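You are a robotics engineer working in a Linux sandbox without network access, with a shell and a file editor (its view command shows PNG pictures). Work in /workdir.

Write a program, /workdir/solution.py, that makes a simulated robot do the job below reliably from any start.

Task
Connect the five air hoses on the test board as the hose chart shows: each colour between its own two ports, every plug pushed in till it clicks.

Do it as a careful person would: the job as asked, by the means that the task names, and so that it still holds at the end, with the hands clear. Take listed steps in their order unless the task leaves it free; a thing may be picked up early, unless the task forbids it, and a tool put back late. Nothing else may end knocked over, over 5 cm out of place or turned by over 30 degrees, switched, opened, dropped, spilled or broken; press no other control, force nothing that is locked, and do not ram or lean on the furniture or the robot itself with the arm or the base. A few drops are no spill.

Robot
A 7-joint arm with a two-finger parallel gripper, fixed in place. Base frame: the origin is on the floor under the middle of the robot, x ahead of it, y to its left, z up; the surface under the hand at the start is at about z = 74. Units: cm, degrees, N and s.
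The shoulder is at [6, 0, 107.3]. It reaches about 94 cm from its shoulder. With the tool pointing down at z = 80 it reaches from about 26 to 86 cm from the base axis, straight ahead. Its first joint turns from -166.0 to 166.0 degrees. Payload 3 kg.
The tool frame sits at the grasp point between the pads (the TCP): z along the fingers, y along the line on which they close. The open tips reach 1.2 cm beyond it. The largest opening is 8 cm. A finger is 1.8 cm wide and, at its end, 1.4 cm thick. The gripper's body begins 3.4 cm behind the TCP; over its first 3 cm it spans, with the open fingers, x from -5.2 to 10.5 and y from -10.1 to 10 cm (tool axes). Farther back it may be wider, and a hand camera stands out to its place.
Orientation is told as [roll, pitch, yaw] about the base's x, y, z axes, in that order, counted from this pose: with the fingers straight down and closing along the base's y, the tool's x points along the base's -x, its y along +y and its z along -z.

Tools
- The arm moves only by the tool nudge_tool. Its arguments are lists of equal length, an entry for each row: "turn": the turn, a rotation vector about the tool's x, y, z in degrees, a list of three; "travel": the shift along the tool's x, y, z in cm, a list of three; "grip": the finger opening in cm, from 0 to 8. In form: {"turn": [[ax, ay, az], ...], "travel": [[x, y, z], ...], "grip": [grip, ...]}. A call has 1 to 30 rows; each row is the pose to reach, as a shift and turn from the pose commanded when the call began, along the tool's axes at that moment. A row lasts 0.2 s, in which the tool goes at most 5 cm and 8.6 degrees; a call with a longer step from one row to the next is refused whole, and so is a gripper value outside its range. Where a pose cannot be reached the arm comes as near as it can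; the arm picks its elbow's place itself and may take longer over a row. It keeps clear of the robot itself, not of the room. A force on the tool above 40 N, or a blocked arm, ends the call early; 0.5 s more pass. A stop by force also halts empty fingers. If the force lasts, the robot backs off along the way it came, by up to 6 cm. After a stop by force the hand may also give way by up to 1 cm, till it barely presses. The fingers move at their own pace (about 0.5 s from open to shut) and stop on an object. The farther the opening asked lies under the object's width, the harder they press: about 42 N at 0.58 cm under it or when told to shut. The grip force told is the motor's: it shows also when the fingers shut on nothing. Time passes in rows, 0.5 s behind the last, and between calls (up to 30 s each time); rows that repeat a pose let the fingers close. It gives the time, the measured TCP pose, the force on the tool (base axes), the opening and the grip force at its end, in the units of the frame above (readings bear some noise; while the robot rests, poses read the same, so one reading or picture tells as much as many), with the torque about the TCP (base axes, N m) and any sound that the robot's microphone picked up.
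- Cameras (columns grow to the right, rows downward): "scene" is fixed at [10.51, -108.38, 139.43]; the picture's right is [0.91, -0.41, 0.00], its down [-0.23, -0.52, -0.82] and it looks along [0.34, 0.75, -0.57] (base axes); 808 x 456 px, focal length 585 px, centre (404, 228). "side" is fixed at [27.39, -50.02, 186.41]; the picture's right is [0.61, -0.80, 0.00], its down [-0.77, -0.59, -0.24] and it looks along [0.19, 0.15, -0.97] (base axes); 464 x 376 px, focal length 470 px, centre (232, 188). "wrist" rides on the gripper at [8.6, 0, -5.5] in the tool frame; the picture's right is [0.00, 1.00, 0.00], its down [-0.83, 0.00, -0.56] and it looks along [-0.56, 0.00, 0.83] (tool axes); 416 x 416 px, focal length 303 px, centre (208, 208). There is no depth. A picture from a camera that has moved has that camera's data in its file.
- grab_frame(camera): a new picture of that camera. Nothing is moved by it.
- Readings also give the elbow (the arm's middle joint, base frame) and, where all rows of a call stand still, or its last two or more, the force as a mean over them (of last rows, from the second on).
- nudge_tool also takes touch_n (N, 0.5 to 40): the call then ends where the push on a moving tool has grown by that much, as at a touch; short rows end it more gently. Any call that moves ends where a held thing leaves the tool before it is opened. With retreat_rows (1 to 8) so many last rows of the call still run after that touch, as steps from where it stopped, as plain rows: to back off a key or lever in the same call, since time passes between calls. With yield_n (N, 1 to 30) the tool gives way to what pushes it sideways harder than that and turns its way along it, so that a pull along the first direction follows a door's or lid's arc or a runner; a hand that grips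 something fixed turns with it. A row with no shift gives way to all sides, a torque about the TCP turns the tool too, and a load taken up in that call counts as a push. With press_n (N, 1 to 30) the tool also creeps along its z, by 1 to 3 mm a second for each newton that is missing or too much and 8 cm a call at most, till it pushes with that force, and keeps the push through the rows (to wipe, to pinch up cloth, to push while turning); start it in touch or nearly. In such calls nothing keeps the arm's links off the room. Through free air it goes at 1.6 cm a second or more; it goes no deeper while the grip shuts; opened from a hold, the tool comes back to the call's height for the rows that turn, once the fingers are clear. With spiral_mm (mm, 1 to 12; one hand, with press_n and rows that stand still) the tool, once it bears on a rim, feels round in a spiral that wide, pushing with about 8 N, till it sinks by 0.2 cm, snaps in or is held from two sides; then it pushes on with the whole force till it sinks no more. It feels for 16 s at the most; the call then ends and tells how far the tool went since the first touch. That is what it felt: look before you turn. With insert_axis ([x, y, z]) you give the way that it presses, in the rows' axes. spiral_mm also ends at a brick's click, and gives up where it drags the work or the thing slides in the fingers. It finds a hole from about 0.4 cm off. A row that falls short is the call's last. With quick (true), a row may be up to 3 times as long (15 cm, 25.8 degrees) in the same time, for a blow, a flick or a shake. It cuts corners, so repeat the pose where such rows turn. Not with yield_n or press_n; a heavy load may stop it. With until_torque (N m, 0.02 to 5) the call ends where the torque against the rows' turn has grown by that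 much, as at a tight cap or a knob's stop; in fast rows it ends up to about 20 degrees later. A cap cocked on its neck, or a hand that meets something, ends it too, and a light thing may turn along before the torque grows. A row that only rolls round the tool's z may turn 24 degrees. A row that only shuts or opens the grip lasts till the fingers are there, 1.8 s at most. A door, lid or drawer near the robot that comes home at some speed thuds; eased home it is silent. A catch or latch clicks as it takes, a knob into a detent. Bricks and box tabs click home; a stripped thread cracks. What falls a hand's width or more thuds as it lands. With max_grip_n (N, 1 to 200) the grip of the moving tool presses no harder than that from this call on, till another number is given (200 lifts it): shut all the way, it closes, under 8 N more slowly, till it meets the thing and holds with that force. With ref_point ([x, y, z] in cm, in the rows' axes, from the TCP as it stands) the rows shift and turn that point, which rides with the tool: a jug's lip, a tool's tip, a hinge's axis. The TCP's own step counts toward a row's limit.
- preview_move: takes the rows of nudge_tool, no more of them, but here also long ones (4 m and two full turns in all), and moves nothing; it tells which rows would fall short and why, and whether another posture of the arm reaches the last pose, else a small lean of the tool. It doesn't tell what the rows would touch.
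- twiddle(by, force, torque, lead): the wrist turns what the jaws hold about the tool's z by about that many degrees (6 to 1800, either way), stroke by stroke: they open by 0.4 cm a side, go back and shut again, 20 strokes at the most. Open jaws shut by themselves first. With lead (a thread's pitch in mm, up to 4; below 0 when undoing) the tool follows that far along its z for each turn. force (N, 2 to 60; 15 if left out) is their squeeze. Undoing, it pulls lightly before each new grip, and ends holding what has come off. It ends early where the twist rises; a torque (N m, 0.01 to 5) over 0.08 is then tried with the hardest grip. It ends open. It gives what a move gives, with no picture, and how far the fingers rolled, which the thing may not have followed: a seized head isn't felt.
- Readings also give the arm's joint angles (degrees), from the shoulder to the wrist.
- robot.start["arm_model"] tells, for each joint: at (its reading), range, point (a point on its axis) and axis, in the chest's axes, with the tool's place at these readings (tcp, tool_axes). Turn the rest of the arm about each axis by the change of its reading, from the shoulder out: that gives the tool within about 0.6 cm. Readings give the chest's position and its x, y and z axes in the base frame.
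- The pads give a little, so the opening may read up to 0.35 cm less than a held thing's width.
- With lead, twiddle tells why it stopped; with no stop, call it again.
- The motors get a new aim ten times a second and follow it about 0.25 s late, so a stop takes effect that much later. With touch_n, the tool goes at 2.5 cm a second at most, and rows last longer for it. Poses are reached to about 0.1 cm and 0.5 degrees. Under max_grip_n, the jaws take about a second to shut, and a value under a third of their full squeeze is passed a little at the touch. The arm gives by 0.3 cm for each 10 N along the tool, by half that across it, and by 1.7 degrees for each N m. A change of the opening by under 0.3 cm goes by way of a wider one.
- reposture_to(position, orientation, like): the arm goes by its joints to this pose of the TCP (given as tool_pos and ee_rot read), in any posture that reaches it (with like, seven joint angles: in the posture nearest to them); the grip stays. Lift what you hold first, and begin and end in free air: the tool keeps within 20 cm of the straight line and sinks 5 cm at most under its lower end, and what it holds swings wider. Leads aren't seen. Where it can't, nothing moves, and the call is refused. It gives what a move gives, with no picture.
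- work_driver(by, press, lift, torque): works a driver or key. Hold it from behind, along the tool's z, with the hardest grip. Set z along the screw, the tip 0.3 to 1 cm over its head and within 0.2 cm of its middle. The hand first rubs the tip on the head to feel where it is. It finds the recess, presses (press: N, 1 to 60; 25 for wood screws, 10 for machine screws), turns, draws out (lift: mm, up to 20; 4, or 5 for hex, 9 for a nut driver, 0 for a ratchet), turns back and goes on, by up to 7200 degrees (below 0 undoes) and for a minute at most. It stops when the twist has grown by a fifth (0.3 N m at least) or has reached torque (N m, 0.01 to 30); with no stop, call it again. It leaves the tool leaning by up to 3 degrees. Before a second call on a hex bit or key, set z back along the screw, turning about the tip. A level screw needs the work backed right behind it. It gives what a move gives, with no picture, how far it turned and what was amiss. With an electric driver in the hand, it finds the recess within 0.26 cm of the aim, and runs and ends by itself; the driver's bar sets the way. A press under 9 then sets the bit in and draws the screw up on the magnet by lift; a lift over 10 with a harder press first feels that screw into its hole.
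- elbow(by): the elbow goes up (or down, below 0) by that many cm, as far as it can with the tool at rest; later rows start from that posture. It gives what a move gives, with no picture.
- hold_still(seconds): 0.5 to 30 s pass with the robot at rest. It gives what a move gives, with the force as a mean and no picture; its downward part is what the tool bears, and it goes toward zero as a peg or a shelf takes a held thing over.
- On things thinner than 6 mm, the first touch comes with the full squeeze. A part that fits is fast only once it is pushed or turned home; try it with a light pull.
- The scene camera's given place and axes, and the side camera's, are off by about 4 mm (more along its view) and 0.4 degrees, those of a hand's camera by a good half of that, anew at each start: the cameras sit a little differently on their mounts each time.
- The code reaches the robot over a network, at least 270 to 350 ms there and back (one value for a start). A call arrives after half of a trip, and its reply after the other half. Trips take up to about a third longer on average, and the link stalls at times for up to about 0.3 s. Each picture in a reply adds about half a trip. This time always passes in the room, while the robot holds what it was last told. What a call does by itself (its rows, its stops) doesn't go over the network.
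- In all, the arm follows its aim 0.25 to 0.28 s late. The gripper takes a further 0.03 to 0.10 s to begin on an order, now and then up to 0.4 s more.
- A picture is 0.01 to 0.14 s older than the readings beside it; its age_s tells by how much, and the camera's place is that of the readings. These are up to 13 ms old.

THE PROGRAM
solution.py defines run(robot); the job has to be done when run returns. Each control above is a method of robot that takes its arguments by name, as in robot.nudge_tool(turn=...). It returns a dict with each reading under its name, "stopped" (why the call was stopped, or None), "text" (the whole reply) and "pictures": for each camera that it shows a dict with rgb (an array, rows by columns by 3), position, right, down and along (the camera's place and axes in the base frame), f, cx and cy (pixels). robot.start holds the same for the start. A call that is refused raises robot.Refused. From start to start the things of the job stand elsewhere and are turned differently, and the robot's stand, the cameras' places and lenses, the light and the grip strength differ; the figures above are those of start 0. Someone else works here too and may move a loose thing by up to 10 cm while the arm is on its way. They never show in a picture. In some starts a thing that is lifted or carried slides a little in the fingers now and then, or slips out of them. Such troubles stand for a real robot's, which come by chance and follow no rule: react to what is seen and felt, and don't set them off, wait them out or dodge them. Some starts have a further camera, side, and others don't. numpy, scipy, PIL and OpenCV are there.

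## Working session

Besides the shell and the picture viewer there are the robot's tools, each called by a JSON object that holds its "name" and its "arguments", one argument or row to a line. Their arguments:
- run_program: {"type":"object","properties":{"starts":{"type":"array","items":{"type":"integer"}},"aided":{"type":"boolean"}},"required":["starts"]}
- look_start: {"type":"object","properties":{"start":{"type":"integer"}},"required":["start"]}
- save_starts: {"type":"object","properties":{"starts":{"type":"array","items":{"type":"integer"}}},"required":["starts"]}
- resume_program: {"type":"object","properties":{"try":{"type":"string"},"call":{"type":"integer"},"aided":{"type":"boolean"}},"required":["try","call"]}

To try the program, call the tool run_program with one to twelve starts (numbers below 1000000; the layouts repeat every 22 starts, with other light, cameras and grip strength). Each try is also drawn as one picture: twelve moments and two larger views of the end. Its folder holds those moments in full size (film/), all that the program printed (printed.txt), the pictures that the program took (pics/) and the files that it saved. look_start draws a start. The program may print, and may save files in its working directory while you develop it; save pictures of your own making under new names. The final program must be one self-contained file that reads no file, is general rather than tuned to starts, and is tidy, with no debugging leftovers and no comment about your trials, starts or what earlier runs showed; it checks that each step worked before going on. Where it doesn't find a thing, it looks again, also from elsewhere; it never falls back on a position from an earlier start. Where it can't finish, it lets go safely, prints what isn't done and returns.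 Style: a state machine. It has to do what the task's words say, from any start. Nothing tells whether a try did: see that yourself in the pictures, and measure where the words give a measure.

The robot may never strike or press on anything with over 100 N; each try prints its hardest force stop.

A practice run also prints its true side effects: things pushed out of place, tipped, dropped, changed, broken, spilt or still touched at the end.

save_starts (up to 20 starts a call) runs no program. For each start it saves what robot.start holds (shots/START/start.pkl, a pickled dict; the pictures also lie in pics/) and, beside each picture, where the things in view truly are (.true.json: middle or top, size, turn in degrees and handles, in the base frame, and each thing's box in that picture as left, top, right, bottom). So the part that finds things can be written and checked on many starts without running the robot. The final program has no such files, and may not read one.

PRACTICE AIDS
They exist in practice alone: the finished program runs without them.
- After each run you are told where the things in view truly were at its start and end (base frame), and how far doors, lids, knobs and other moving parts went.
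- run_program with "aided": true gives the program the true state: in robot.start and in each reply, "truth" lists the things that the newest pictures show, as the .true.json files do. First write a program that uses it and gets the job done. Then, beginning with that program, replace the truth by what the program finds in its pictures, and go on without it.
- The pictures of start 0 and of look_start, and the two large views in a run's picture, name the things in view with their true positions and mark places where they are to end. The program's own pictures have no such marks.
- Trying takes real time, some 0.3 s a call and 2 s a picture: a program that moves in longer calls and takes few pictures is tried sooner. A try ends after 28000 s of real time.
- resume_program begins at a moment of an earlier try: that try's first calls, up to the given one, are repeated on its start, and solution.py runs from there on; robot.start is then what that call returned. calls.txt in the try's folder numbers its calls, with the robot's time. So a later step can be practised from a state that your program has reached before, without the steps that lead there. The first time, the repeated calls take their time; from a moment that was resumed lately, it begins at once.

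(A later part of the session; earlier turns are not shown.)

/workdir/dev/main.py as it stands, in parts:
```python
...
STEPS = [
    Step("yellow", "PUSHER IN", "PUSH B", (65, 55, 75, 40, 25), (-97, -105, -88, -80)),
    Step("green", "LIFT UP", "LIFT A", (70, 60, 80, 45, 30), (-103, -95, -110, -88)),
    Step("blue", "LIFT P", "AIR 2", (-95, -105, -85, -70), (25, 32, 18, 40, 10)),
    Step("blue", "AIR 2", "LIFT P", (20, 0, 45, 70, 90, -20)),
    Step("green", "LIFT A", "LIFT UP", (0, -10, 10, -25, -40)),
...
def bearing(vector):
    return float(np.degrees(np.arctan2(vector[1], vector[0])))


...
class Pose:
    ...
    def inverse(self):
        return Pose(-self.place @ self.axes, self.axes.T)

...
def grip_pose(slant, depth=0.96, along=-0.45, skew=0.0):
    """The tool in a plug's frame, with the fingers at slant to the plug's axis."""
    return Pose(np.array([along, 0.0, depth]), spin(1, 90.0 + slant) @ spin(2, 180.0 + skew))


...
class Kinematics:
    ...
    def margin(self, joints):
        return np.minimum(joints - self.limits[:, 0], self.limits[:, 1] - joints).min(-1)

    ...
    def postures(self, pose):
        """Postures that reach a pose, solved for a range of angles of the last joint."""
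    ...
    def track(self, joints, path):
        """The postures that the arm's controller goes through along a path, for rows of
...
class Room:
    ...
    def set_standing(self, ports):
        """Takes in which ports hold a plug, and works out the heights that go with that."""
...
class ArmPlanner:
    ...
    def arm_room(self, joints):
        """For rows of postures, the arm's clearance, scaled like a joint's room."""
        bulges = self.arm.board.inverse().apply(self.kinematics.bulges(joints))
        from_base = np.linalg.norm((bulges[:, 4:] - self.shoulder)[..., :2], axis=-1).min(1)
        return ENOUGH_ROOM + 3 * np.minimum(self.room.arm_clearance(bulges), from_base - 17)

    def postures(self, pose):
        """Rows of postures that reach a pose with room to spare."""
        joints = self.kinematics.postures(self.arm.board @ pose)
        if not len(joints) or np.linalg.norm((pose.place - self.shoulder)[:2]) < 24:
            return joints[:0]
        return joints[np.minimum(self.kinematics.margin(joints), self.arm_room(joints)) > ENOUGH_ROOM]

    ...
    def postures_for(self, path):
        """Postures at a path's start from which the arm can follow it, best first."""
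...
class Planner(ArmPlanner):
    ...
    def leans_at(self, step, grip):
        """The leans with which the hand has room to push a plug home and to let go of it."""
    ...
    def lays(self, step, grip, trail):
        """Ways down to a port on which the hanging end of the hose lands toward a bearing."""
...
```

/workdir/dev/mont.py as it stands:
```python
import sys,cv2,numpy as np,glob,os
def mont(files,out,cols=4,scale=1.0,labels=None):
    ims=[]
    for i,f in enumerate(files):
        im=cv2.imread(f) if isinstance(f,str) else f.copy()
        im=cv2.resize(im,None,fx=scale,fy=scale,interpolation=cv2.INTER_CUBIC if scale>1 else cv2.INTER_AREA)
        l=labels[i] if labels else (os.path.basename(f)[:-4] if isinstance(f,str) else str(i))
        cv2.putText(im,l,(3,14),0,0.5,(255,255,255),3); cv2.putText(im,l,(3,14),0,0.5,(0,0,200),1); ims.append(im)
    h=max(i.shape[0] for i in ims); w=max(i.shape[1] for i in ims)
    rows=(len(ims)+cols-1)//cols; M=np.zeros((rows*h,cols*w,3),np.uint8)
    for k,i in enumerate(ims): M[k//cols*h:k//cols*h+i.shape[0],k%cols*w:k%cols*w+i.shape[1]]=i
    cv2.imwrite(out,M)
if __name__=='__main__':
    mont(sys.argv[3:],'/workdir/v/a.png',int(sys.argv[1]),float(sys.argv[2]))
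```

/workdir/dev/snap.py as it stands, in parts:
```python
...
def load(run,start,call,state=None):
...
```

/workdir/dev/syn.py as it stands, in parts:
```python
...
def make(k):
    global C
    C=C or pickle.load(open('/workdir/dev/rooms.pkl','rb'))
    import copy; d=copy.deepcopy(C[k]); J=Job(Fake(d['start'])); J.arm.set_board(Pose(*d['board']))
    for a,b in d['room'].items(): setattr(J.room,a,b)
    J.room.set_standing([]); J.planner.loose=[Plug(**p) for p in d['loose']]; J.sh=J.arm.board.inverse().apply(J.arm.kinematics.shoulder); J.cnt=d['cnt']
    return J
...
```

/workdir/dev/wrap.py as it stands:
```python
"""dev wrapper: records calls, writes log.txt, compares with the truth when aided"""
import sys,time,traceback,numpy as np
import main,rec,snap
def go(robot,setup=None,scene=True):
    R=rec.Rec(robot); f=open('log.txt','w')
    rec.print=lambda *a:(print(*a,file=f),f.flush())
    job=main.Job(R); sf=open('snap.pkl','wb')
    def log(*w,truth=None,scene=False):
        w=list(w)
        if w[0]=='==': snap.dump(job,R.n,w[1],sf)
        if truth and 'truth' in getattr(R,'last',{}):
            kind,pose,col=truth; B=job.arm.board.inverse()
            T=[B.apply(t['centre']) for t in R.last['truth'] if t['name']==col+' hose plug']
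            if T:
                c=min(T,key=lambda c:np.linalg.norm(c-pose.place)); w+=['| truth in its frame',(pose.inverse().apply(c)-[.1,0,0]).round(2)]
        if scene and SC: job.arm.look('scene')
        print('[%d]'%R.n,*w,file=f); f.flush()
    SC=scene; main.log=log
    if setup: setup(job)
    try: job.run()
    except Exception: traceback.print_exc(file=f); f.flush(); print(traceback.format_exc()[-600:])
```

```bash
cd /workdir && cat dev/p5_room.py dev/p4_plugs.py
```

```text
# ------------------------------------------------- what the hand must not hit

ARM_RADIUS = 6.2


def box_points(xs, ys, zs, spacing=1.0):
    """Points all over the faces of a box."""
    marks = [np.linspace(low, high, int(np.ceil((high - low) / spacing)) + 1)
             for low, high in (xs, ys, zs)]
    points = box_corners(*marks)
    return points[((points == points.min(0)) | (points == points.max(0))).any(1)]


def hand_points():
    """Points on the hand and the wrist, without the fingers, in the tool's frame."""
    camera = Pose(np.array([9.5, 0.0, -6.8]), CAMERA_IN_TOOL.axes)
    barrel = [radius * heading(angle) + UP * z for angle in range(0, 360, 20)
              for radius, z in ((4.5, -10.5), (4.5, -13), (5, -16), (5.5, -20), (5.5, -26))]
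    return np.vstack([
        box_points((-2.1, 2.1), (-10.1, 10.1), (-9.0, -3.4), 1.1),
        box_points((-3.2, 3.2), (-5.0, 5.0), (-10.0, -5.5), 1.3),
        box_points((-5.2, -2.1), (-2.5, 2.5), (-9.0, -4.6), 1.3),
        box_points((3.2, 8.5), (-0.6, 0.6), (-10.5, -7.5), 1.2),
        camera.apply(box_points(*[(-1.2, 1.2)] * 3, 0.8)),
        box_points((-2.5, 2.5), (-8.8, 8.8), (-13.5, -11.0), 2.5), barrel])


def finger_points(opening):
    """Points on the fingers, in the tool's frame."""
    points = box_points((-0.9, 0.9), (0.0, 1.4), (-3.4, 1.2), 0.6)
    points[:, 1] = opening / 2 + points[:, 1] * (1 + ramp(points[:, 2], -0.9, -3.4))
    return np.vstack([points, points * [1, -1, 1]])


class Room:
    """Maps of the table top: how high things stand, and where hoses lie."""

    CELL = 0.25
    XS, YS = np.arange(-32, 64, CELL), np.arange(-68, 68, CELL)
    GROUND = level_grid(XS, YS, 0.2)
    HAND = hand_points()

    def __init__(self):
        x, y = self.GROUND[..., 0], self.GROUND[..., 1]
        self.board = PLATE[2] * self.within(-PLATE[0], PLATE[0], -PLATE[1], PLATE[1], 0.15)
        for *sides, height in BLOCKS:
            self.board = np.maximum(self.board, height * self.within(*sides, 0.5))
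        for top in PORTS.values():
            self.board = np.maximum(self.board, top[2] * self.around(top, PORT_RADIUS + 0.1))
        for top in BUTTONS:
            self.board = np.maximum(self.board, (top[2] + 0.3) * self.around(top, 1.2))
        self.beyond = (x > 22) | (abs(y) > 58)
        self.bare = np.zeros(x.shape, bool)  # where the table has been seen
        self.covered = np.zeros(x.shape, bool)  # where only something else has
        self.tall = np.zeros(x.shape, bool)
        self.ceiling = np.full(x.shape, CHART_HEIGHT)  # of the tall things
        self.supply = np.zeros(x.shape, bool)  # the black supply hose
        self.hoses = {colour: np.zeros(x.shape, bool) for colour in HOSE_COLOURS}
        self.set_standing([])

    def within(self, x0, x1, y0, y1, border=0.0):
        return np.outer((self.YS >= y0 - border) & (self.YS <= y1 + border),
                        (self.XS >= x0 - border) & (self.XS <= x1 + border))

    def around(self, place, radius):
        return np.hypot(self.XS - place[0], self.YS[:, None] - place[1]) <= radius

    def widened(self, cells, border):
        return cv2.distanceTransform(np.uint8(~cells), cv2.DIST_L2, 5) * self.CELL <= border

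    def at(self, grid, points):
        cells = np.rint((np.asarray(points)[..., :2] - [self.XS[0], self.YS[0]]) / self.CELL)
        cells = np.clip(cells.astype(int), 0, [len(self.XS) - 1, len(self.YS) - 1])
        return grid[cells[..., 1], cells[..., 0]]

    def set_standing(self, ports):
        """Takes in which ports hold a plug, and works out the heights that go with that."""
        self.standing = list(ports)
        self.heights = np.maximum(self.board, self.ceiling * self.widened(self.tall, 1.0))
        self.heights = np.maximum(self.heights, 0.8 * self.supply)
        hoses, loops = np.zeros((2,) + self.board.shape)
        for step in STEPS:
            if step.port in ports:
                top, other = PORTS[step.port], PORTS[step.partner]
                ferrule = top[2] + SEATED_HEIGHT + FERRULE + 0.3
                self.heights = np.maximum(self.heights, ferrule * self.around(top, 1.3))
                hoses = np.maximum(hoses, STUB_HEIGHT * self.around(top, 2.0))
                loops = np.maximum(loops, LOOP_HEIGHT * self.around(top, 12.0))
                if step.partner in ports:
                    arch = self.around(0.7 * top + 0.3 * other, 3.5)
                    hoses = np.maximum(hoses, (LOOP_HEIGHT - 3) * arch)
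        self.arm_floor = self.ball_floor(np.maximum(self.heights, hoses), ARM_RADIUS)
        self.travel_heights = np.maximum(self.ball_floor(self.heights, 4.0), loops + 3)

    def ball_floor(self, heights, radius):
        """How low the middle of a ball can sink at each place."""
        cells = round(1 / self.CELL)
        coarse = ndimage.maximum_filter(heights, cells)[cells // 2::cells, cells // 2::cells]
        squares = (np.mgrid[-8:9, -8:9] ** 2).sum(0)
        ball = np.sqrt(np.maximum(radius ** 2 - squares, 0))
        return np.kron(ndimage.grey_dilation(coarse, footprint=ball > 0, structure=ball),
                       np.ones((cells, cells)))

    def bulky(self, cells):
        """The cells that belong to patches wider than hoses."""
        return self.widened(~self.widened(~cells, 1.6), 2.4) & cells

    def take_in(self, sightings):
        """Marks the chart and other tall things: there, no sighting shows the table."""
        bare, covered = np.zeros_like(self.bare), np.zeros_like(self.bare)
        for sighting in sightings:
            seen = sighting.view.sample(sighting.open, self.GROUND) > 0.9
            table = sighting.view.sample(sighting.maps["table"], self.GROUND) > 0.5
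            bare |= seen & table
            covered |= self.bulky(seen & ~table)
        self.bare = bare | (self.bare & ~covered)
        self.covered = (self.covered | covered) & ~self.bare
        self.supply |= ~self.bare & self.within(-6, 22, 22, 56) & np.logical_or.reduce(
            [sighting.view.sample(sighting.maps["black"] * sighting.open, self.GROUND) > 0.5
             for sighting in sightings])
        self.tall = (self.bulky(~self.bare) & self.beyond
                     | self.bulky(self.covered) & ~self.within(-32, 22, -48, 48)
                     & self.within(-12, 64, -68, 68))
        labels, count = ndimage.label(self.bulky(self.covered & self.within(22, 64, -48, 48)))
        if count:
            self.mark_chart(labels == np.bincount(labels[labels > 0]).argmax())
        self.set_standing(self.standing)

    def mark_chart(self, cells):
        """Marks the chart, whose face leans back from the long edge that is nearest the board."""
        hull = cv2.convexHull(np.argwhere(cells)[:, ::-1].astype(np.int32))
        chart = cv2.fillConvexPoly(np.zeros(cells.shape, np.uint8), hull, 1) > 0
        self.tall |= chart
        edge = self.GROUND[cells & self.widened(~cells, 0.3)]

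        def edge_length(yaw):
            depths = edge @ heading(yaw)
            return (depths < depths.min() + 0.8).sum() * self.CELL

        yaw = max(range(-35, 36), key=edge_length)
        depth = self.GROUND @ heading(yaw) - (edge @ heading(yaw)).min()
        sloped = self.widened(chart, 2.0) & (edge_length(yaw) > 25)
        self.ceiling = np.where(sloped, np.clip(CHART_SLOPE * (depth + 1), 0, CHART_HEIGHT),
                                CHART_HEIGHT)

    def blank_out(self, sighting):
        """Hides the seated plugs in a sighting, and the tall things: the chart shows hoses too."""
        view, (height, width) = sighting.view, sighting.open.shape
        pixels = level_grid(np.arange(width) - view.middle[0], np.arange(height) - view.middle[1],
                            view.focal)
        rays = pixels / view.focal @ view.camera.axes.T
        ground = view.camera.place + rays * view.camera.place[2] / np.maximum(-rays[..., 2:], 0.05)
        sighting.open *= self.at(self.widened(~self.tall, 1.0), ground)
        for port in self.standing:
            plug = PORTS[port] + box_corners((-0.7, 0.7), (-0.7, 0.7), (0.0, 2.6))
            if (view.camera.inverse().apply(plug)[:, 2] > 1).all():
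                sighting.hide(view.project(plug), 2)

    def note_hoses(self, sightings):
        """Marks where hoses lie, as far as the sightings show the table top."""
        for colour in HOSE_COLOURS:
            shown, seen = np.zeros((2,) + self.bare.shape)
            for sighting in sightings:
                visible = sighting.view.sample(sighting.open, self.GROUND) > 0.9
                shown += visible & (sighting.view.sample(sighting.maps[colour], self.GROUND) > 0.3)
                seen += visible
            self.hoses[colour] = np.where(seen > 0, shown > 0.55 * seen, self.hoses[colour])

    def hose_near(self, guess):
        """The piece of hose that lies about as guessed, or None."""
        points = self.GROUND[self.hoses[guess.colour] & self.around(guess.place, 1.9)]
        if len(points) < 10:
            return None
        middle = points.mean(0)
        _, spread, axes = np.linalg.svd((points - middle) / np.sqrt(len(points)), False)
        along = axes[0] * np.sign(axes[0] @ guess.axis)
        if spread[0] < 0.6 or spread[1] > 0.3 or along @ guess.axis < 0.75:
            return None
        place = middle + along * ((guess.place - middle) @ along)
        return replace(guess, place=at_height(place, HOSE_RADIUS), yaw=bearing(along), pitch=0.0)

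    def trace(self, plug):
        """The pieces of hose that lie on the table behind a plug."""
        pieces, last = [], plug
        for lead in np.arange(4.0, HOSE_LENGTH + 1, 1.5):
            gap = lead - last.lead
            guess = replace(last, place=last.place - gap * heading(last.yaw), pitch=0.0, lead=lead)
            piece = self.hose_near(guess) if gap < 7.5 else None
            if piece:
                pieces.append(piece)
                last = piece
        return pieces

    def clearance(self, path, opening, heights=None):
        """The least height of the hand and of its fingers over anything, along a path."""
        heights = self.heights if heights is None else heights
        gaps = []
        for points, spare in ((self.HAND, 0.4), (finger_points(opening), 0.0)):
            points = np.array([pose.apply(points) for pose in path])
            gaps.append((points[..., 2] - self.at(heights, points)).min() - spare)
        return min(gaps)

    def clutter(self, plug, others):
        """Heights of the loose plugs, and of the hoses, around a plug or a piece of hose."""
        offset = self.GROUND - plug.place
        own = ((abs(offset @ heading(plug.yaw + 90)) < 1.15)
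               & (abs(offset @ heading(plug.yaw)) < 4.5))
        hoses = self.supply.copy()
        for colour, cells in self.hoses.items():
            hoses |= cells & ~own if colour == plug.colour else cells
        plugs = np.zeros(own.shape, bool)
        for other in others:
            if np.linalg.norm(other.place - plug.place) > 1.1:
                for along in (-0.7, 0.0, 0.7):
                    plugs |= self.around(other.place + along * other.axis, 0.85)
        return 1.3 * plugs, 2 * HOSE_RADIUS * hoses

    def arm_clearance(self, bulges):
        """The least height of the arm over anything, from the balls that cover it."""
        return (bulges[..., 2] - self.at(self.arm_floor, bulges)).min(-1)


# -------------------------------------------------------- finding the plugs


def colour_maps(view, white):
    """For each pixel, how much it looks like each hose colour, and like the table."""
    red, green, blue = np.moveaxis(view.rgb / white, -1, 0).astype(np.float32)

    def over(one, other):
        return (one - other) / (one + other + 0.04)

    table = ((over(blue, red) > 0.07) & (over(blue, red) < 0.26) & (over(blue, green) > 0.01)
             & (green > 0.22) & (green < 0.95))
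    return {
        "blue": ramp(over(blue, red), 0.24, 0.42) * ramp(over(blue, green), 0.0, 0.08),
        "green": ramp(over(green, blue), 0.0, 0.16) * ramp(over(green, red), 0.06, 0.18),
        "red": ramp(over(red, green), 0.15, 0.33),
        "yellow": (ramp(over(green, blue), 0.1, 0.34) * ramp(over(green, red), 0.12, 0.04)
                   * ramp(over(red, green), 0.24, 0.16)),
        "black": np.float32(np.maximum(red, np.maximum(green, blue)) < 0.4),
        "table": cv2.morphologyEx(np.float32(table), cv2.MORPH_OPEN, np.ones((5, 5))),
    }


def box_corners(xs, ys, zs):
    return np.array([(x, y, z) for x in xs for y in ys for z in zs], float)


def finger_corners(opening):
    """The corners of the two fingers, in the tool's frame."""
    half = opening / 2
    return [np.vstack([box_corners((-0.9, 0.9), (side * half, side * (half + 1.4)), (1.2,)),
                       box_corners((-1.1, 1.1), (side * half, side * (half + 2.7)), (-3.4,))])
            for side in (1, -1)]


class Sighting:
    """A hand-camera picture, sorted by colour, with the part that the fingers leave open."""

    def __init__(self, view, white, opening):
        self.view = view
        self.maps = colour_maps(view, white)
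        self.open = np.ones(view.rgb.shape[:2], np.float32)
        for corners in finger_corners(opening):
            self.hide(replace(view, camera=CAMERA_IN_TOOL).project(corners), 9)
        x0, x1, y0, y1, height = BLOCKS[0]
        manifold = box_corners((x0, x1), (y0, y1), (PLATE[2], height))
        if (view.camera.inverse().apply(manifold)[:, 2] > 1).all():
            self.maps["yellow"] *= 1 - self.outline(view.project(manifold), 5)

    def outline(self, pixels, border):
        mask = np.zeros(self.view.rgb.shape[:2], np.uint8)
        hull = cv2.convexHull(np.round(np.clip(pixels, -9999, 9999)).astype(np.int32))
        cv2.fillConvexPoly(mask, hull, 1)
        cv2.polylines(mask, [hull], True, 1, 2 * border)
        return mask

    def hide(self, pixels, border):
        self.open *= 1 - self.outline(pixels, border)

    def at(self, image, points):
        """Smoothly interpolated values of an image at points of any shape."""
        pixels = self.view.project(points)
        return ndimage.map_coordinates(image, [pixels[..., 1], pixels[..., 0]], order=1)


@dataclass
class Plug:
    """A plug, or a piece of its hose; the yaw points toward the plug's tip."""
    colour: str
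    place: np.ndarray
    yaw: float
    pitch: float
    swell: float = 0.0  # by so many pixels its colour spreads past its outline
    match: float = 0.0
    lead: float = 0.0  # for a piece of hose, how far it is from the plug

    @property
    def axis(self):
        return plug_pose(self.place, self.yaw, self.pitch).axes[:, 0]

    def __str__(self):
        return "%s %s at %s" % (self.colour, "hose" if self.lead else "plug", self.place.round(1))


STENCIL_ALONG, STENCIL_ACROSS = (grid.ravel() for grid in np.meshgrid(
    np.arange(-3.6, 3.61, 0.1), np.arange(-1.1, 1.11, 0.1)))


def stencil(plug, sighting):
    """Points across a plug as a camera sees it, and the colour that it should show there."""
    along, across = STENCIL_ALONG, abs(STENCIL_ACROSS)
    ray = plug.place - sighting.view.camera.place
    pixel = np.linalg.norm(ray) / sighting.view.focal
    soft = 0.06 + 0.9 * pixel
    lean = np.clip(unit(ray) @ plug.axis, -0.9, 0.9)
    bulge = abs(lean) / np.sqrt(1 - lean ** 2)
    points = (plug.place + np.outer(along, plug.axis)
              + np.outer(STENCIL_ACROSS, unit(np.cross(plug.axis, ray))))

    def inside(radius, start, end):
        cap = bulge * np.sqrt(np.maximum(radius ** 2 - across ** 2, 0))
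        depth = np.minimum(radius - across, np.minimum(along - start, end - along) + cap)
        return ramp(depth + plug.swell * pixel, -soft, soft)

    if lean > 0:
        metal = inside(0.38, -FERRULE, -BODY_HALF)
    else:
        metal = inside(0.3, BODY_HALF, TIP)
    body = inside(BODY_RADIUS, -BODY_HALF, BODY_HALF) * (1 - metal)
    return points, np.maximum(body, inside(HOSE_RADIUS, -9.0, -FERRULE))


def stencil_weights(plug, sightings):
    """How far each stencil point counts in each sighting that shows the plug."""
    weights = []
    for sighting in sightings:
        weight = sighting.at(sighting.open, stencil(plug, sighting)[0])
        if weight[abs(STENCIL_ALONG) < BODY_HALF].mean() > 0.6:
            weights.append((sighting, weight * np.where(abs(STENCIL_ALONG) > 2.8, 0.7, 1.0)))
    return weights


def stencil_misses(plug, weights):
    misses = []
    for sighting, weight in weights:
        points, expected = stencil(plug, sighting)
        misses.append(weight * (sighting.at(sighting.maps[plug.colour], points) - expected))
    return np.concatenate(misses)


def rate_plug(plug, sightings):
    """1 where the pictures show just this plug, about 0 where they show none."""
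    weights = stencil_weights(plug, sightings)
    if not weights:
        return 0.0
    blank = sum(((weight * stencil(plug, sighting)[1]) ** 2).sum() for sighting, weight in weights)
    return float(1 - (stencil_misses(plug, weights) ** 2).sum() / blank)


def fit_plug(plug, sightings, doubts):
    """Moves a plug to where it suits the pictures; doubts(plug) tells what else speaks against a pose."""
    weights = stencil_weights(plug, sightings)
    if not weights:
        return replace(plug, match=0.0)

    def moved(values):
        change = values - 1
        return replace(plug, place=plug.place + change[:3], yaw=plug.yaw + 30 * change[3],
                       pitch=plug.pitch + 30 * change[4], swell=plug.swell + 5 * change[5])

    def misses(values):
        guess = moved(values)
        return np.concatenate([stencil_misses(guess, weights), doubts(guess), [guess.swell]])

    best = moved(least_squares(misses, np.ones(6), diff_step=0.01, max_nfev=15, xtol=2e-3).x)
    return replace(best, yaw=wrap(best.yaw), match=rate_plug(best, sightings))


def resting_height(plug):
    """The height of the middle of a plug that touches the table or the plate."""
    sin, cos = abs(np.sin(np.radians(plug.pitch))), np.cos(np.radians(plug.pitch))
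    on_plate = abs(plug.place[0]) < PLATE[0] and abs(plug.place[1]) < PLATE[1]
    return on_plate * PLATE[2] + max(LYING_HEIGHT * cos + BODY_HALF * sin,
                                     0.3 * cos + TIP * sin)


def resting_doubts(plug):
    gap = plug.place[2] - resting_height(plug)
    return np.array([1.5 * np.arctan(gap / 0.3) + 5 * min(gap, 0),
                     np.arctan(plug.pitch / 10) + min(plug.pitch, 0) / 5])


def settled(plug):
    """A measured plug, laid flat if it nearly lies flat."""
    flat = resting_height(replace(plug, pitch=0))
    if plug.place[2] < flat + 0.15 and plug.pitch < 7:
        return replace(plug, pitch=0.0, place=at_height(plug.place, flat))
    return replace(plug, place=at_height(plug.place, max(plug.place[2], resting_height(plug))))


def standing_plug(step, sightings):
    """The upright plug over a step's port that best suits the sightings."""
    top = PORTS[step.port]

    def doubts(plug):
        return np.append(30 * (plug.place - top)[:2], plug.pitch - 90)

    return fit_plug(Plug(step.colour, top + UP * SEATED_HEIGHT, 0, 90), sightings, doubts)


def blobs(sighting, colour):
    """The middles of patches of a colour that are as wide as a plug's body."""
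    view = sighting.view
    mask = cv2.morphologyEx((sighting.maps[colour] > 0.4).astype(np.uint8), cv2.MORPH_CLOSE,
                            np.ones((2, 2), np.uint8))
    depth = cv2.distanceTransform(mask, cv2.DIST_L2, cv2.DIST_MASK_PRECISE)
    room = cv2.distanceTransform(np.pad(sighting.open, 1).astype(np.uint8), cv2.DIST_L2, 3)
    pixels_per_cm = view.focal / (view.camera.place[2] - LYING_HEIGHT)
    labels, count = ndimage.label(depth > 0.3 + 0.36 * pixels_per_cm)
    for label in range(1, count + 1):
        pixels = np.argwhere(labels == label)[:, ::-1].astype(float)
        column, row = pixels.mean(0).astype(int)
        if 0.3 < len(pixels) / pixels_per_cm ** 2 < 5 and room[row, column] > pixels_per_cm:
            yield pixels.mean(0)


def plug_along_ray(sighting, pixel, colour, sightings):
    """The loose plug that best explains a patch of colour in one of the sightings."""
    def on_ray(height, yaw, pitch):
        return Plug(colour, sighting.view.on_level(pixel, height), yaw, pitch)

    fits = []
    for _ in range(2):
        yaw = max(range(0, 360, 12), key=lambda yaw: rate_plug(on_ray(0.8, yaw, 0), [sighting]))
        for turn in (0, 180):
            guesses = [on_ray(height, yaw + turn, pitch) for height, pitch in (
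                (0.65, 0), (1.1, 20), (1.7, 30), (2.4, 50), (3.2, 10), (4.5, 0), (6.0, 10))]
            guess = max(guesses, key=lambda plug: rate_plug(plug, sightings) - plug.place[2] / 50)
            fits.append(fit_plug(guess, sightings, resting_doubts))
        best = max(fits, key=lambda plug: plug.match)
        if not 0.3 < best.match < 0.9:
            break
        pixel = sighting.view.project(best.place)
    return best


def find_plugs(sightings, colour, wanted=lambda place: True):
    """The loose plugs of a colour that the sightings show, best match first."""
    fits = []
    for sighting in sightings:
        eye = sighting.view.camera.place
        for pixel in blobs(sighting, colour):
            ray = unit(sighting.view.ray(pixel))
            known = any(np.linalg.norm(np.cross(plug.place - eye, ray)) < 0.7 and plug.match > 0.88
                        for plug in fits)
            if ray[2] < -0.4 and not known and wanted(sighting.view.on_level(pixel, LYING_HEIGHT)):
                fits.append(plug_along_ray(sighting, pixel, colour, sightings))
    found = []
    for plug in sorted(fits, key=lambda plug: -plug.match):
        if plug.match > 0.6 and wanted(plug.place) and all(
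                np.linalg.norm(plug.place - other.place) > 1.1 for other in found):
            found.append(plug)
    return found
```

```bash
cd /workdir && cat dev/snap.py dev/lg.py wrap.py solution.py; ls dev; ls; cat dev/t14.py
```

```text
"""snapshots of a Job at each state; load(run,start,call) gives the Job as it was at the last state begun at or before that call"""
import pickle,zlib,glob,copy,numpy as np
MAPS=('bare','covered','tall','supply','hoses','ceiling','standing')
def dump(job,n,name,f):
    a=job.arm; slim=lambda r:{k:v for k,v in r.items() if k!='pictures'}
    d=dict(job={k:v for k,v in vars(job).items() if k not in('arm','room','planner')},room={k:getattr(job.room,k) for k in MAPS},loose=job.planner.loose,
      arm=dict(reply=slim(a.reply),board=a.board,mount=a.mount,opening=a.opening,aim=a.aim,pops=a.pops),start=slim(a.robot.start))
    pickle.dump((n,name,zlib.compress(pickle.dumps(d),1)),f); f.flush()
class Fake:
    def __init__(s,start): s.start=start
def load(run,start,call,state=None):
    import main
    f=open(glob.glob('/workdir/runs/%03d_start%d/snap.pkl'%(run,start))[0],'rb'); best=None
    while True:
        try: n,name,z=pickle.load(f)
        except EOFError: break
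        if n<=call and (state is None or name==state): best=n,name,z
    d=pickle.loads(zlib.decompress(best[2])); J=main.Job(Fake(d['start'])); vars(J).update(d['job']); vars(J.arm).update(d['arm']); vars(J.room).update(d['room'])
    if J.step: J.step=next(s for s in main.STEPS if s.port==J.step.port)
    J.room.set_standing(J.room.standing); J.planner.loose=d['loose']; J.at=best[:2]; return J
"""lg.py run start [first last] [-a]: compact log"""
import sys,re,glob
a=[x for x in sys.argv[1:] if x[0]!='-']; f=glob.glob('/workdir/runs/%03d_start%s/log.txt'%(int(a[0]),a[1]))[0]
lo,hi=(int(a[2]),int(a[3])) if len(a)>2 else (0,1e9); n=0; prev=None
for l in open(f):
    l=l.rstrip(); g=re.match(r'\s*\[(\d+)',l); n=int(g[1]) if g else n
    l=re.sub(r"'stops so far[^']*',? ?|'the tool went[^']*',? ?|np.float64|plug at | \(the readings.*|truth in its frame ","",l); l=re.sub(r'(\.\d\d)\d+',r'\1',l); l=re.sub(r' +',' ',l)
    if not lo<=n<=hi or l.endswith('[]') and 'plan' not in l or l==prev: continue
    if '-a' not in sys.argv and re.search(r'swing|== | out$|loose|^ \[ ?-?\d+\. |it sank|heard: snap|down 0.[01]|width 1.[234]',l): continue
    if '-s' in sys.argv and not re.search('SETBACK|REFUSED|heard|lean|stopped|Traceback|Error|check|calib|plan',l): continue
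    prev=l; print(l[:190])
import sys; sys.path.insert(0,'/workdir/dev')
import wrap
def run(robot):
    wrap.go(robot)
__pycache__
ba0.py
board0.py
boards.pkl
build.sh
charts.pkl
close.pkl
close.py
dbg.py
exp1.py
ikm.py
k1.py
k2.py
k3.py
kin0.py
lay.py
lays.pkl
lays.py
lg.py
lib0.py
main.py
mont.py
o1.txt
o2.txt
old
ortho.py
p1_geometry.py
p2_arm.py
p3_board.py
p4_plugs.py
p5_room.py
p6_plan.py
p7_job.py
rec.py
resnap.py
rooms.pkl
sheet.py
show.py
show3.sh
snap.py
surveys.pkl
syn.py
t1.py
t10.py
t11.py
t12.py
t13.py
t14.py
t15.py
t16.py
t17.py
t18.py
t3.py
t4.py
t5.py
t6.py
t7.py
t8.py
t9.py
wrap.py
dev
pics
runs
shots
solution.py
start0
v
import syn,time,sys
from main import *
np.set_printoptions(suppress=True,precision=0,linewidth=200)
names=[s.port for s in STEPS]
for k in map(int,sys.argv[1:]):
    J=syn.make(k); P=J.planner; out=[]; t=time.time()
    for i,st in enumerate(STEPS):
        if st.partner in names[:i]: continue
        J.room.set_standing(names[:i]); J.step=st
        pl=J.candidates(); a=J.plan_to_fetch(pl); o=st.colour[0]+str(len(pl))
        if not a: a=J.plan_to_shift(pl); o+=' SHIFT'
        if a: g=a.grasp; o+=' (%d,%d)=%d'%(*g.plug.place[:2],a.cost)+(' lead %d slant %d skew %d'%(g.plug.lead,np.degrees(np.arccos(g.grip.axes[0,2])),bearing(g.grip.axes[:,1])+90) if J.rests else '')
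        else: o+=' NONE'
        out.append(o)
        for p in pl:
            P.loose=[q for q in P.loose if q is not p]
            for q in [p]+J.room.trace(p): J.room.hoses[p.colour]&=~J.room.around(q.place,1.6)
    print(k,' | '.join(out),'%.0fs'%(time.time()-t),flush=True)cat: wrap.py: No such file or directory
```

```bash
cd /workdir/dev && cat wrap.py syn.py; export OMP_NUM_THREADS=1; cat > t19.py <<'E'
import snap,time
from main import *
np.set_printoptions(suppress=True,precision=1,linewidth=200)
for s,c in ((1,461),(4,315),(9,369)):
    J=snap.load(17,s,c,'carry'); P=J.planner; st=J.step; grip=J.held.grip
    print(s,J.at,st.port,J.room.standing,'shoulder',P.shoulder,'slant',np.degrees(np.arccos(grip.axes[0,2])),grip.place)
    print(' leans',list(P.leans_at(st,grip)))
    for trail in st.trails:
        L=list(P.lays(st,grip,trail)); print('  ',trail,len(L),[(len(P.postures(p[-1])),len(P.postures_for(p))) for p,r in L[:12]])
E
python3 t19.py
```

```text
"""dev wrapper: records calls, writes log.txt, compares with the truth when aided"""
import sys,time,traceback,numpy as np
import main,rec,snap
def go(robot,setup=None,scene=True):
    R=rec.Rec(robot); f=open('log.txt','w')
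    rec.print=lambda *a:(print(*a,file=f),f.flush())
    job=main.Job(R); sf=open('snap.pkl','wb')
    def log(*w,truth=None,scene=False):
        w=list(w)
        if w[0]=='==': snap.dump(job,R.n,w[1],sf)
        if truth and 'truth' in getattr(R,'last',{}):
            kind,pose,col=truth; B=job.arm.board.inverse()
            T=[B.apply(t['centre']) for t in R.last['truth'] if t['name']==col+' hose plug']
            if T:
                c=min(T,key=lambda c:np.linalg.norm(c-pose.place)); w+=['| truth in its frame',(pose.inverse().apply(c)-[.1,0,0]).round(2)]
        if scene and SC: job.arm.look('scene')
        print('[%d]'%R.n,*w,file=f); f.flush()
    SC=scene; main.log=log
    if setup: setup(job)
    try: job.run()
    except Exception: traceback.print_exc(file=f); f.flush(); print(traceback.format_exc()[-600:])
"""a Job per layout, with the room as a recorded survey shows it (cached in rooms.pkl)"""
import pickle,main,glob,os,time
from main import *
np.set_printoptions(suppress=True,precision=1,linewidth=170)
class Fake:
    def __init__(s,start): s.start=start
def files():
    F={}
    for f in sorted(glob.glob('/workdir/runs/01[3456]_*/rec.pkl')):
        if os.path.getsize(f)>3.5e6: F[int(f.split('start')[1].split('/')[0])%22]=f
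    return F
def build():
    from ikm import read
    out={}
    for k,f in sorted(files().items()):
        L=read(f); S=L[0][2]; R=[o for n,kw,o in L if n=='grab_frame' and 'wrist' in o['pictures']][:9 if '013_' in f else 6]
        out[k]=dict(start=S,R=R)
    pickle.dump(out,open('/workdir/dev/surveys.pkl','wb'))
def survey(k,D=None):
    d=(D or pickle.load(open('/workdir/dev/surveys.pkl','rb')))[k]; J=Job(Fake(d['start']))
    board=sight_board(View.of(d['start']['pictures']['scene']))[0]; V=[View.of(o['pictures']['wrist']) for o in d['R']]
    b,m,cnt=calibrate([replace(v,camera=board.inverse()@v.camera) for v in V[:6]]); board=board@b
    V=[replace(v,camera=board.inverse()@v.camera@m) for v in V]; J.arm.set_board(board); J.arm.mount=m; J.white=plate_white(V); J.take_in(V[3:]); J.V=V; J.cnt=cnt
    return J
def cache():
    D=pickle.load(open('/workdir/dev/surveys.pkl','rb')); out={}
    for k in D:
        J=survey(k,D); r=J.room
        out[k]=dict(start={a:b for a,b in D[k]['start'].items() if a!='pictures'},board=(J.arm.board.place,J.arm.board.axes),cnt=J.cnt,
          room={a:getattr(r,a) for a in ('bare','covered','tall','supply','hoses','ceiling')},loose=[vars(p) for p in J.planner.loose])
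    pickle.dump(out,open('/workdir/dev/rooms.pkl','wb'))
C=None
def make(k):
    global C
    C=C or pickle.load(open('/workdir/dev/rooms.pkl','rb'))
    import copy; d=copy.deepcopy(C[k]); J=Job(Fake(d['start'])); J.arm.set_board(Pose(*d['board']))
    for a,b in d['room'].items(): setattr(J.room,a,b)
    J.room.set_standing([]); J.planner.loose=[Plug(**p) for p in d['loose']]; J.sh=J.arm.board.inverse().apply(J.arm.kinematics.shoulder); J.cnt=d['cnt']
    return J
if __name__=='__main__':
    build(); cache()
1 (459, 'carry') PUSHER OUT ['PUSHER IN', 'LIFT UP', 'LIFT P', 'AIR 2', 'PUSH P', 'AIR 1'] shoulder [-42.2   0.3  33.3] slant 49.999999999999986 [-0.5  0.   1. ]
 leans [50, 40, 60, 25, 0, 25, 50]
   -65 24 [(6, 0), (6, 0), (6, 0), (6, 0), (6, 0), (6, 0), (6, 0), (6, 0), (4, 0), (4, 0), (4, 0), (4, 0)]
   -72 24 [(6, 0), (6, 0), (6, 0), (6, 0), (6, 0), (6, 0), (6, 0), (6, 0), (4, 0), (4, 0), (4, 0), (4, 0)]
   -58 16 [(6, 0), (6, 0), (6, 0), (6, 0), (6, 0), (6, 0), (6, 0), (6, 0), (4, 0), (4, 0), (4, 0), (4, 0)]
   -50 16 [(6, 0), (6, 0), (6, 0), (6, 0), (6, 0), (6, 0), (6, 0), (6, 0), (4, 0), (4, 0), (4, 0), (4, 0)]
4 (313, 'carry') PUSHER OUT ['PUSHER IN', 'LIFT UP', 'LIFT P', 'AIR 2', 'LIFT A', 'PUSH P', 'AIR 1'] shoulder [-42.3  20.2  33.3] slant 42.0 [-0.5  0.   1. ]
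 leans [50, 40, 60, 25, 0, 25, 50, 75, 100]
   -65 32 [(0, 0), (0, 0), (0, 0), (0, 0), (3, 0), (3, 0), (3, 0), (3, 0), (0, 0), (0, 0), (0, 0), (0, 0)]
   -72 32 [(0, 0), (0, 0), (0, 0), (0, 0), (3, 0), (3, 0), (3, 0), (3, 0), (0, 0), (0, 0), (0, 0), (0, 0)]
   -58 24 [(0, 0), (0, 0), (0, 0), (0, 0), (3, 0), (3, 0), (3, 0), (3, 0), (0, 0), (0, 0), (0, 0), (0, 0)]
   -50 24 [(0, 0), (0, 0), (0, 0), (0, 0), (3, 0), (3, 0), (3, 0), (3, 0), (0, 0), (0, 0), (0, 0), (0, 0)]
9 (367, 'carry') PUSHER OUT ['PUSHER IN', 'LIFT UP', 'LIFT P', 'AIR 2', 'LIFT A', 'PUSH P', 'AIR 1'] shoulder [-42.3   0.3  33.3] slant 42.0 [-0.4  0.   1. ]
 leans [50, 40, 60, 25, 0, 25, 50, 75, 100]
   -65 32 [(4, 0), (4, 0), (4, 0), (4, 0), (6, 0), (6, 0), (6, 0), (6, 0), (3, 0), (3, 0), (3, 0), (3, 0)]
   -72 32 [(4, 0), (4, 0), (4, 0), (4, 0), (6, 0), (6, 0), (6, 0), (6, 0), (3, 0), (3, 0), (3, 0), (3, 0)]
   -58 24 [(4, 0), (4, 0), (4, 0), (4, 0), (6, 0), (6, 0), (6, 0), (6, 0), (3, 0), (3, 0), (3, 0), (3, 0)]
   -50 24 [(4, 0), (4, 0), (4, 0), (4, 0), (6, 0), (6, 0), (6, 0), (6, 0), (3, 0), (3, 0), (3, 0), (3, 0)]
```

```bash
cd /workdir/dev && export OMP_NUM_THREADS=1; cat > t19.py <<'E'
import snap,time
from main import *
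np.set_printoptions(suppress=True,precision=0,linewidth=200)
for s,c in ((1,461),(4,315)):
    J=snap.load(17,s,c,'carry'); P=J.planner; st=J.step; grip=J.held.grip; K=P.kinematics
    print(s,'shoulder',P.shoulder)
    for trail in (-65,):
        for i,(p,r) in enumerate(P.lays(st,grip,trail)):
            if i%4 not in (0,3): continue
            j=K.postures(J.arm.board@p[-1]); lean=bearing((p[-1]@grip.inverse()).axes[:,2])
            if not len(j): print(i,round(lean),'none'); continue
            h,room=K.track(j,[J.arm.board@q for q in p[::-1]]); cl=P.arm_room(h.reshape(-1,7)).reshape(len(p),-1)
            k=np.minimum(room,cl.min(0)).argmax()
            print(i,round(lean),len(j),'room',room[k].round(),'clear',cl[:,k].min().round(),cl[:,k].argmin(),'of',len(p),h[0,k],h[-1,k],'margin at',K.margin(h[:,k]).argmin(),h[K.margin(h[:,k]).argmin(),k])
print(K.limits.T)
E
python3 t19.py
```

```text
1 shoulder [-42.   0.  33.]
0 50 15 room 2.0 clear -10.0 0 of 35 [-70. -67. 114. 115.  23.  70. 113.] [-125.  -55.  116.   45.    7.  123.   71.] margin at 32 [-131.  -60.  115.   35.   13.  126.   73.]
3 50 15 room 6.0 clear -10.0 0 of 32 [-70. -67. 114. 115.  23.  70. 113.] [-96. -49. 100.  75.   6. 108.  81.] margin at 0 [-70. -67. 114. 115.  23.  70. 113.]
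4 40 14 room -85.0 clear -5.0 0 of 35 [-71. -75. 109. 109.  32.  82. 113.] [-135.  -58.  125.   32.    4.  135.   78.] margin at 30 [-159.  -80.  134.  -19.   10.  155.   84.]
7 40 14 room 6.0 clear -1.0 0 of 32 [-67. -93. 100. 107.  47.  92. 103.] [-105.  -67.   85.   62.   23.  123.   76.] margin at 0 [-67. -93. 100. 107.  47.  92. 103.]
8 60 17 room 6.0 clear -10.0 0 of 35 [112.  61. -64. 122.  14.  59. 113.] [ 60.  50. -65.  53.   7. 113.  67.] margin at 0 [112.  61. -64. 122.  14.  59. 113.]
11 60 17 room 6.0 clear -10.0 0 of 32 [112.  61. -64. 122.  14.  59. 113.] [ 92.  41. -80.  85.  -0.  97.  80.] margin at 0 [112.  61. -64. 122.  14.  59. 113.]
12 25 14 room -912.0 clear 9.0 28 of 35 [  11.   46.   38.  101.  -40.   97. -182.] [  29.   75.  -41.   -3.   -0.  159. -274.] margin at 28 [  -9.  124.  -36. -107.    9.  202. -271.]
15 25 14 room -11.0 clear 3.0 0 of 32 [-75. -91.  99. 100.  47. 102. 113.] [-131.  -67.   97.   22.   27.  148.   94.] margin at 31 [-131.  -67.   97.   22.   27.  148.   94.]
16 25 14 room -912.0 clear 9.0 28 of 35 [  11.   46.   38.  101.  -40.   97. -182.] [  29.   75.  -41.   -3.   -0.  159. -274.] margin at 28 [  -9.  124.  -36. -107.    9.  202. -271.]
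19 25 14 room -11.0 clear 3.0 0 of 32 [-75. -91.  99. 100.  47. 102. 113.] [-131.  -67.   97.   22.   27.  148.   94.] margin at 31 [-131.  -67.   97.   22.   27.  148.   94.]
20 50 15 room 2.0 clear -10.0 0 of 35 [-70. -67. 114. 115.  23.  70. 113.] [-125.  -55.  116.   45.    7.  123.   71.] margin at 32 [-131.  -60.  115.   35.   13.  126.   73.]
23 50 15 room 6.0 clear -10.0 0 of 32 [-70. -67. 114. 115.  23.  70. 113.] [-96. -49. 100.  75.   6. 108.  81.] margin at 0 [-70. -67. 114. 115.  23.  70. 113.]
4 shoulder [-42.  20.  33.]
0 50 19 room -2303.0 clear -123.0 34 of 35 [-100.  -54.  122.  116.    8.   49.  108.] [1195. -945.  507.   18. -101. -761.  219.] margin at 34 [1195. -945.  507.   18. -101. -761.  219.]
3 50 19 room 6.0 clear -3.0 0 of 32 [ 76.  50. -54. 116.   0.  48. 113.] [ 39.  51. -52.  42.   2. 111.  76.] margin at 0 [ 76.  50. -54. 116.   0.  48. 113.]
4 40 14 room -2265.0 clear -52.0 28 of 35 [-99. -61. 119. 110.  18.  59. 108.] [ 732.  328. 1172. -177.  723.  658.  130.] margin at 34 [ 732.  328. 1172. -177.  723.  658.  130.]
7 40 14 room -51.0 clear -0.0 0 of 32 [ 81.  61. -61. 110.  18.  59. 108.] [ 30.  60. -54.  22.   8. 126.  81.] margin at 31 [ 30.  60. -54.  22.   8. 126.  81.]
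8 60 20 room -401.0 clear -14.0 0 of 35 [ 98.  86. -75. 118.  52.  55.  73.] [ 31.  57. -62.  35.  17. 114.  55.] margin at 33 [-30.  94. -37. -80.  32. 164.  69.]
11 60 20 room 6.0 clear -3.0 0 of 32 [ 76.  45. -52. 122. -10.  40. 113.] [ 47.  40. -50.  61.  -4.  97.  72.] margin at 0 [ 76.  45. -52. 122. -10.  40. 113.]
12 25 13 room -1796.0 clear -81.0 31 of 35 [ 84.  95. -84.  98.  55.  90.  98.] [-1960.   959.  -692.   558.   -20.   509.   -32.] margin at 34 [-1960.   959.  -692.   558.   -20.   509.   -32.]
15 25 13 room -632.0 clear 3.0 0 of 32 [ 84.  95. -84.  98.  55.  90.  98.] [ 31.  58. -61.  30.  10. 131.  87.] margin at 30 [-24.  96. -40. -87.  23. 182. 105.]
16 25 13 room -1796.0 clear -81.0 31 of 35 [ 84.  95. -84.  98.  55.  90.  98.] [-1960.   959.  -692.   558.   -20.   509.   -32.] margin at 34 [-1960.   959.  -692.   558.   -20.   509.   -32.]
19 25 13 room -632.0 clear 3.0 0 of 32 [ 84.  95. -84.  98.  55.  90.  98.] [ 31.  58. -61.  30.  10. 131.  87.] margin at 30 [-24.  96. -40. -87.  23. 182. 105.]
20 50 19 room -2303.0 clear -123.0 34 of 35 [-100.  -54.  122.  116.    8.   49.  108.] [1195. -945.  507.   18. -101. -761.  219.] margin at 34 [1195. -945.  507.   18. -101. -761.  219.]
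23 50 19 room 6.0 clear -3.0 0 of 32 [ 76.  50. -54. 116.   0.  48. 113.] [ 39.  51. -52.  42.   2. 111.  76.] margin at 0 [ 76.  50. -54. 116.   0.  48. 113.]
24 75 26 room -118.0 clear -13.0 0 of 35 [-90. -58. 117. 129.  18.  25.  83.] [-142.  -41.  135.   61.    4.   94.   49.] margin at 33 [-177.  -78.  145.  -23.   15.  131.   53.]
27 75 26 room 6.0 clear -3.0 0 of 32 [ 76.  41. -53. 129. -24.  26. 113.] [ 50.  28. -46.  77. -11.  81.  66.] margin at 0 [ 76.  41. -53. 129. -24.  26. 113.]
28 100 82 room 6.0 clear -0.0 0 of 35 [ -57.   90.   81.  136. -135.  101.  113.] [ -21.   70.  108.   48. -103.  116.   56.] margin at 0 [ -57.   90.   81.  136. -135.  101.  113.]
31 100 82 room 6.0 clear -0.0 0 of 32 [ -57.   90.   81.  136. -135.  101.  113.] [ -42.   75.  115.   89. -102.  115.   76.] margin at 0 [ -57.   90.   81.  136. -135.  101.  113.]
[[-164.  -99. -164.   33. -164.  -33. -209.]
 [ 164.   99.  164.  168.  164.  140.  119.]]
```

```bash
cd /workdir/dev && export OMP_NUM_THREADS=1; cat t15.py | head -30; cat > t19.py <<'E'
import syn,time,sys
from main import *
import main
np.set_printoptions(suppress=True,precision=0,linewidth=200)
names=[s.port for s in STEPS]
def best(P,J,st,grip):
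    K=P.kinematics; out=[]
    for trail in st.trails[:1]:
        b=(-99,)
        for i,(p,r) in enumerate(P.lays(st,grip,trail)):
            j=K.postures(J.arm.board@p[-1]); lean=bearing((p[-1]@grip.inverse()).axes[:,2])
            if not len(j) or i>15: continue
            h,room=K.track(j,[J.arm.board@q for q in p[::-1]]); cl=P.arm_room(h.reshape(-1,7)).reshape(len(p),-1).min(0)
            cl=np.where(room>4,cl,-99); k=cl.argmax()
            b=max(b,(round(cl[k]),round(lean),i%4))
        out.append(b)
    return out
for k in map(int,sys.argv[1:]):
    J=syn.make(k); P=J.planner; st=STEPS[7]; o=[]
    for stand in (names[:7],names[:5],names[:2]):
        J.room.set_standing(stand)
        o.append([best(P,J,st,grip_pose(s))[0] for s in (38,50)])
    print(k,J.sh.round(),o,flush=True)
E
python3 t19.py 0 1 2 3 4 5 6 9 10 11
```

```text
import syn,pickle,json,glob
from main import *
from mont import mont
D=pickle.load(open('surveys.pkl','rb')); ims=[]; CH={}
for k in D:
    S=D[k]['start']; v=View.of(S['pictures']['scene']); t=[t for o in [S]+D[k]['R'] for t in o['truth'] if 'chart' in t['name']]
    if not t: continue
    t=t[0]; J=syn.make(k); B=J.arm.board
    F=Pose(np.array([*t['centre'][:2],74]),spin(2,t['yaw'])); im=v.rgb[...,::-1].copy()
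    if (F.axes[:,1]@B.axes[:,0])<0: F=F@Pose(np.zeros(3),spin(2,180))
    G=B.inverse()@F; CH[k]=(G.place,G.axes); print(k,G.apply(np.array([(-21,-9.65,0),(21,-9.65,0)]))[:,:2].round(1).tolist(),t['size'],end='; ')
    for x in (-21,21):
        P=v.project(F.apply(np.array([(x,-9.65,0),(x,0,26.5),(x,9.65,0)]))); cv2.polylines(im,[np.round(P).astype('i4')],True,(0,0,255),1)
    c=v.project(F.place+UP*12).astype(int); x0=np.clip(c[0]-180,0,448)
    if 60<c[0]<760 and len(ims)<8: ims.append(im[:330,x0:x0+360])
pickle.dump(CH,open('charts.pkl','wb'))
mont(ims,'../v/a.png',4,0.9)
0 [-31.  29.  33.] [[(8, 40, 3), (4, 40, 3)], [(50, 40, 3), (43, 40, 3)], [(50, 40, 3), (43, 40, 3)]]
1 [-42.   0.  33.] [[(3, 40, 3), (-1, 40, 3)], [(28, 50, 3), (24, 40, 3)], [(50, 40, 3), (43, 40, 3)]]
2 [-31.  19.  33.] [[(6, 40, 3), (-9, 50, 3)], [(36, 60, 3), (25, 60, 3)], [(39, 60, 3), (25, 60, 3)]]
3 [-42. -10.  33.] [[(2, 40, 3), (-6, 40, 3)], [(22, 50, 3), (13, 60, 3)], [(49, 40, 3), (43, 40, 3)]]
4 [-42.  20.  33.] [[(1, 60, 3), (-10, 60, 3)], [(43, 50, 3), (33, 50, 3)], [(43, 50, 3), (33, 50, 3)]]
5 [-41.  19.  33.] [[(1, 60, 3), (-10, 60, 3)], [(44, 50, 3), (33, 50, 3)], [(44, 50, 3), (33, 50, 3)]]
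6 [-42.  10.  33.] [[(3, 40, 3), (0, 40, 3)], [(39, 40, 3), (42, 40, 3)], [(50, 40, 3), (43, 40, 3)]]
9 [-42.   0.  33.] [[(3, 40, 3), (-1, 40, 3)], [(28, 50, 3), (17, 60, 3)], [(49, 40, 3), (29, 60, 3)]]
10 [-41.  23.  33.] [[(1, 60, 3), (-10, 60, 3)], [(37, 60, 3), (33, 50, 3)], [(39, 60, 3), (33, 50, 3)]]
11 [-31.  25.  33.] [[(31, 25, 3), (38, 25, 3)], [(55, 25, 3), (44, 25, 3)], [(55, 25, 3), (44, 25, 3)]]
```

```bash
cd /workdir/dev && export OMP_NUM_THREADS=1; cat dbg.py; python3 lg.py 17 0 236 256 -a; python3 lg.py 17 9 555 570 -a; python3 - <<'E'
import dbg,numpy as np
np.set_printoptions(suppress=True,precision=1,linewidth=200)
for s,c in ((0,248),(9,564)):
    L=dbg.load(17,s)
    for i in range(c-3,c+2):
        n,kw,o=L[i]; print(i,n,(len(kw['turn']),np.round(kw['travel'][0],1),np.round(kw['travel'][-1],1),np.round(kw['turn'][-1],1)) if 'turn' in kw else kw, o.get('stopped'), o.get('tool_pos'), o.get('joint angles'))
E
```

```text
from t3 import *
np.set_printoptions(suppress=True,precision=1,linewidth=190)
def load(run,start):
    d=glob.glob('/workdir/runs/%03d_start%d'%(run,start))[0]; L=read(d+'/rec.pkl'); return L
class Replay:
    """feeds the recorded replies back to a Job, up to a call"""
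    class Refused(Exception): pass
    class End(BaseException): pass
    def __init__(s,L,upto): s.L=L; s.start=L[0][2]; s.n=0; s.upto=upto
    def __getattr__(s,name):
        def call(**kw):
            if s.n>=s.upto: raise s.End
            s.n+=1; n,k,o=s.L[s.n]
            assert n==name,(s.n,n,name)
            if 'refused' in o: raise s.Refused
            return o
        return call
[237] == push 473.6 LIFT P
[238] held [0.02 0.04 0.18] 1.4 0.5 -1.99 0.93 1.34 | [-0.05 0.04 -0.11]
[240] pushed [-0.05 0.01 1.35] False [-0.2 -0.8 6.7] 494.7
 [241 nudge_tool t=497.1] ['heard: snap', ]
[241] again [-0.06 0.01 1.08] True [-3.1 -9.1 18. ] 497.1
[241] == let_go 497.1 LIFT P
[245] stands [-0.02 0.01 1.23] 0.93 | [ 0. 0.08 -0.08]
[247] out
[247] == next_step 506.8 LIFT P
[247] == find_plug 506.8 AIR 2
[249] SETBACK the arm stopped short: out of reach
[249] == withdraw 510.5 AIR 2
[252] out
[252] == next_step 513.6 AIR 2
[252] == find_plug 513.6 AIR 2
[560] check [('PUSHER IN', (1.12), 0.93), ('LIFT UP', (1.08), 0.89), ('LIFT P', (1.12), 0.75), ('AIR 2', (1.14), 0.8), ('LIFT A', (1.2), 0.87), ('PUSH P', (1.15), 0.75), ('AIR 1', (1.21), 0.
[560] == next_step 1183.4 None
[560] == check_board 1183.4 None
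[565] SETBACK the arm stopped short: out of reach
[565] == withdraw 1191.7 None
[568] out
[568] == next_step 1195.2 None
[568] == check_board 1195.2 None
245 grab_frame {'camera': 'wrist'} None None None
246 nudge_tool (10, array([-0.2,  0. , -1.4]), array([-13.6,   0.2, -20.6]), array([0., 0., 0.])) None [32.03, -27.04, 109.44] [2.3, -16.5, -56.6, 126.0, 13.5, 96.7, -139.6]
247 grab_frame {'camera': 'scene'} None None None
248 nudge_tool (12, array([-1.1, -0.7,  0.9]), array([-23.3, -15.5,  19.5]), array([ 2. , 76.7, 16.6])) None [48.36, 2.86, 110.8] [1.2, -12.6, 14.4, 127.4, -25.6, 84.9, -51.0]
249 grab_frame {'camera': 'scene'} None None None
561 nudge_tool (9, array([1. , 1. , 1.5]), array([16.4, 15.6, 24.1]), array([ 13.2, -37.6,  15.6])) None [54.1, 31.88, 109.67] [-3.0, 16.8, 46.6, 96.9, -24.0, 86.9, -111.7]
562 nudge_tool (1, array([0., 0., 0.]), array([0., 0., 0.]), array([0., 0., 0.])) None [54.13, 31.84, 109.67] [-2.9, 16.8, 46.5, 96.9, -24.1, 86.9, -111.7]
563 grab_frame {'camera': 'wrist'} None None None
564 nudge_tool (9, array([-1.9, -0.8, -0.3]), array([-30.3, -12.4,  -4.6]), array([-13.2,  37.6, -15.6])) None [30.06, 54.13, 107.27] [43.8, 33.9, 48.0, 85.6, -56.8, 112.4, -89.1]
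565 grab_frame {'camera': 'scene'} None None None
```

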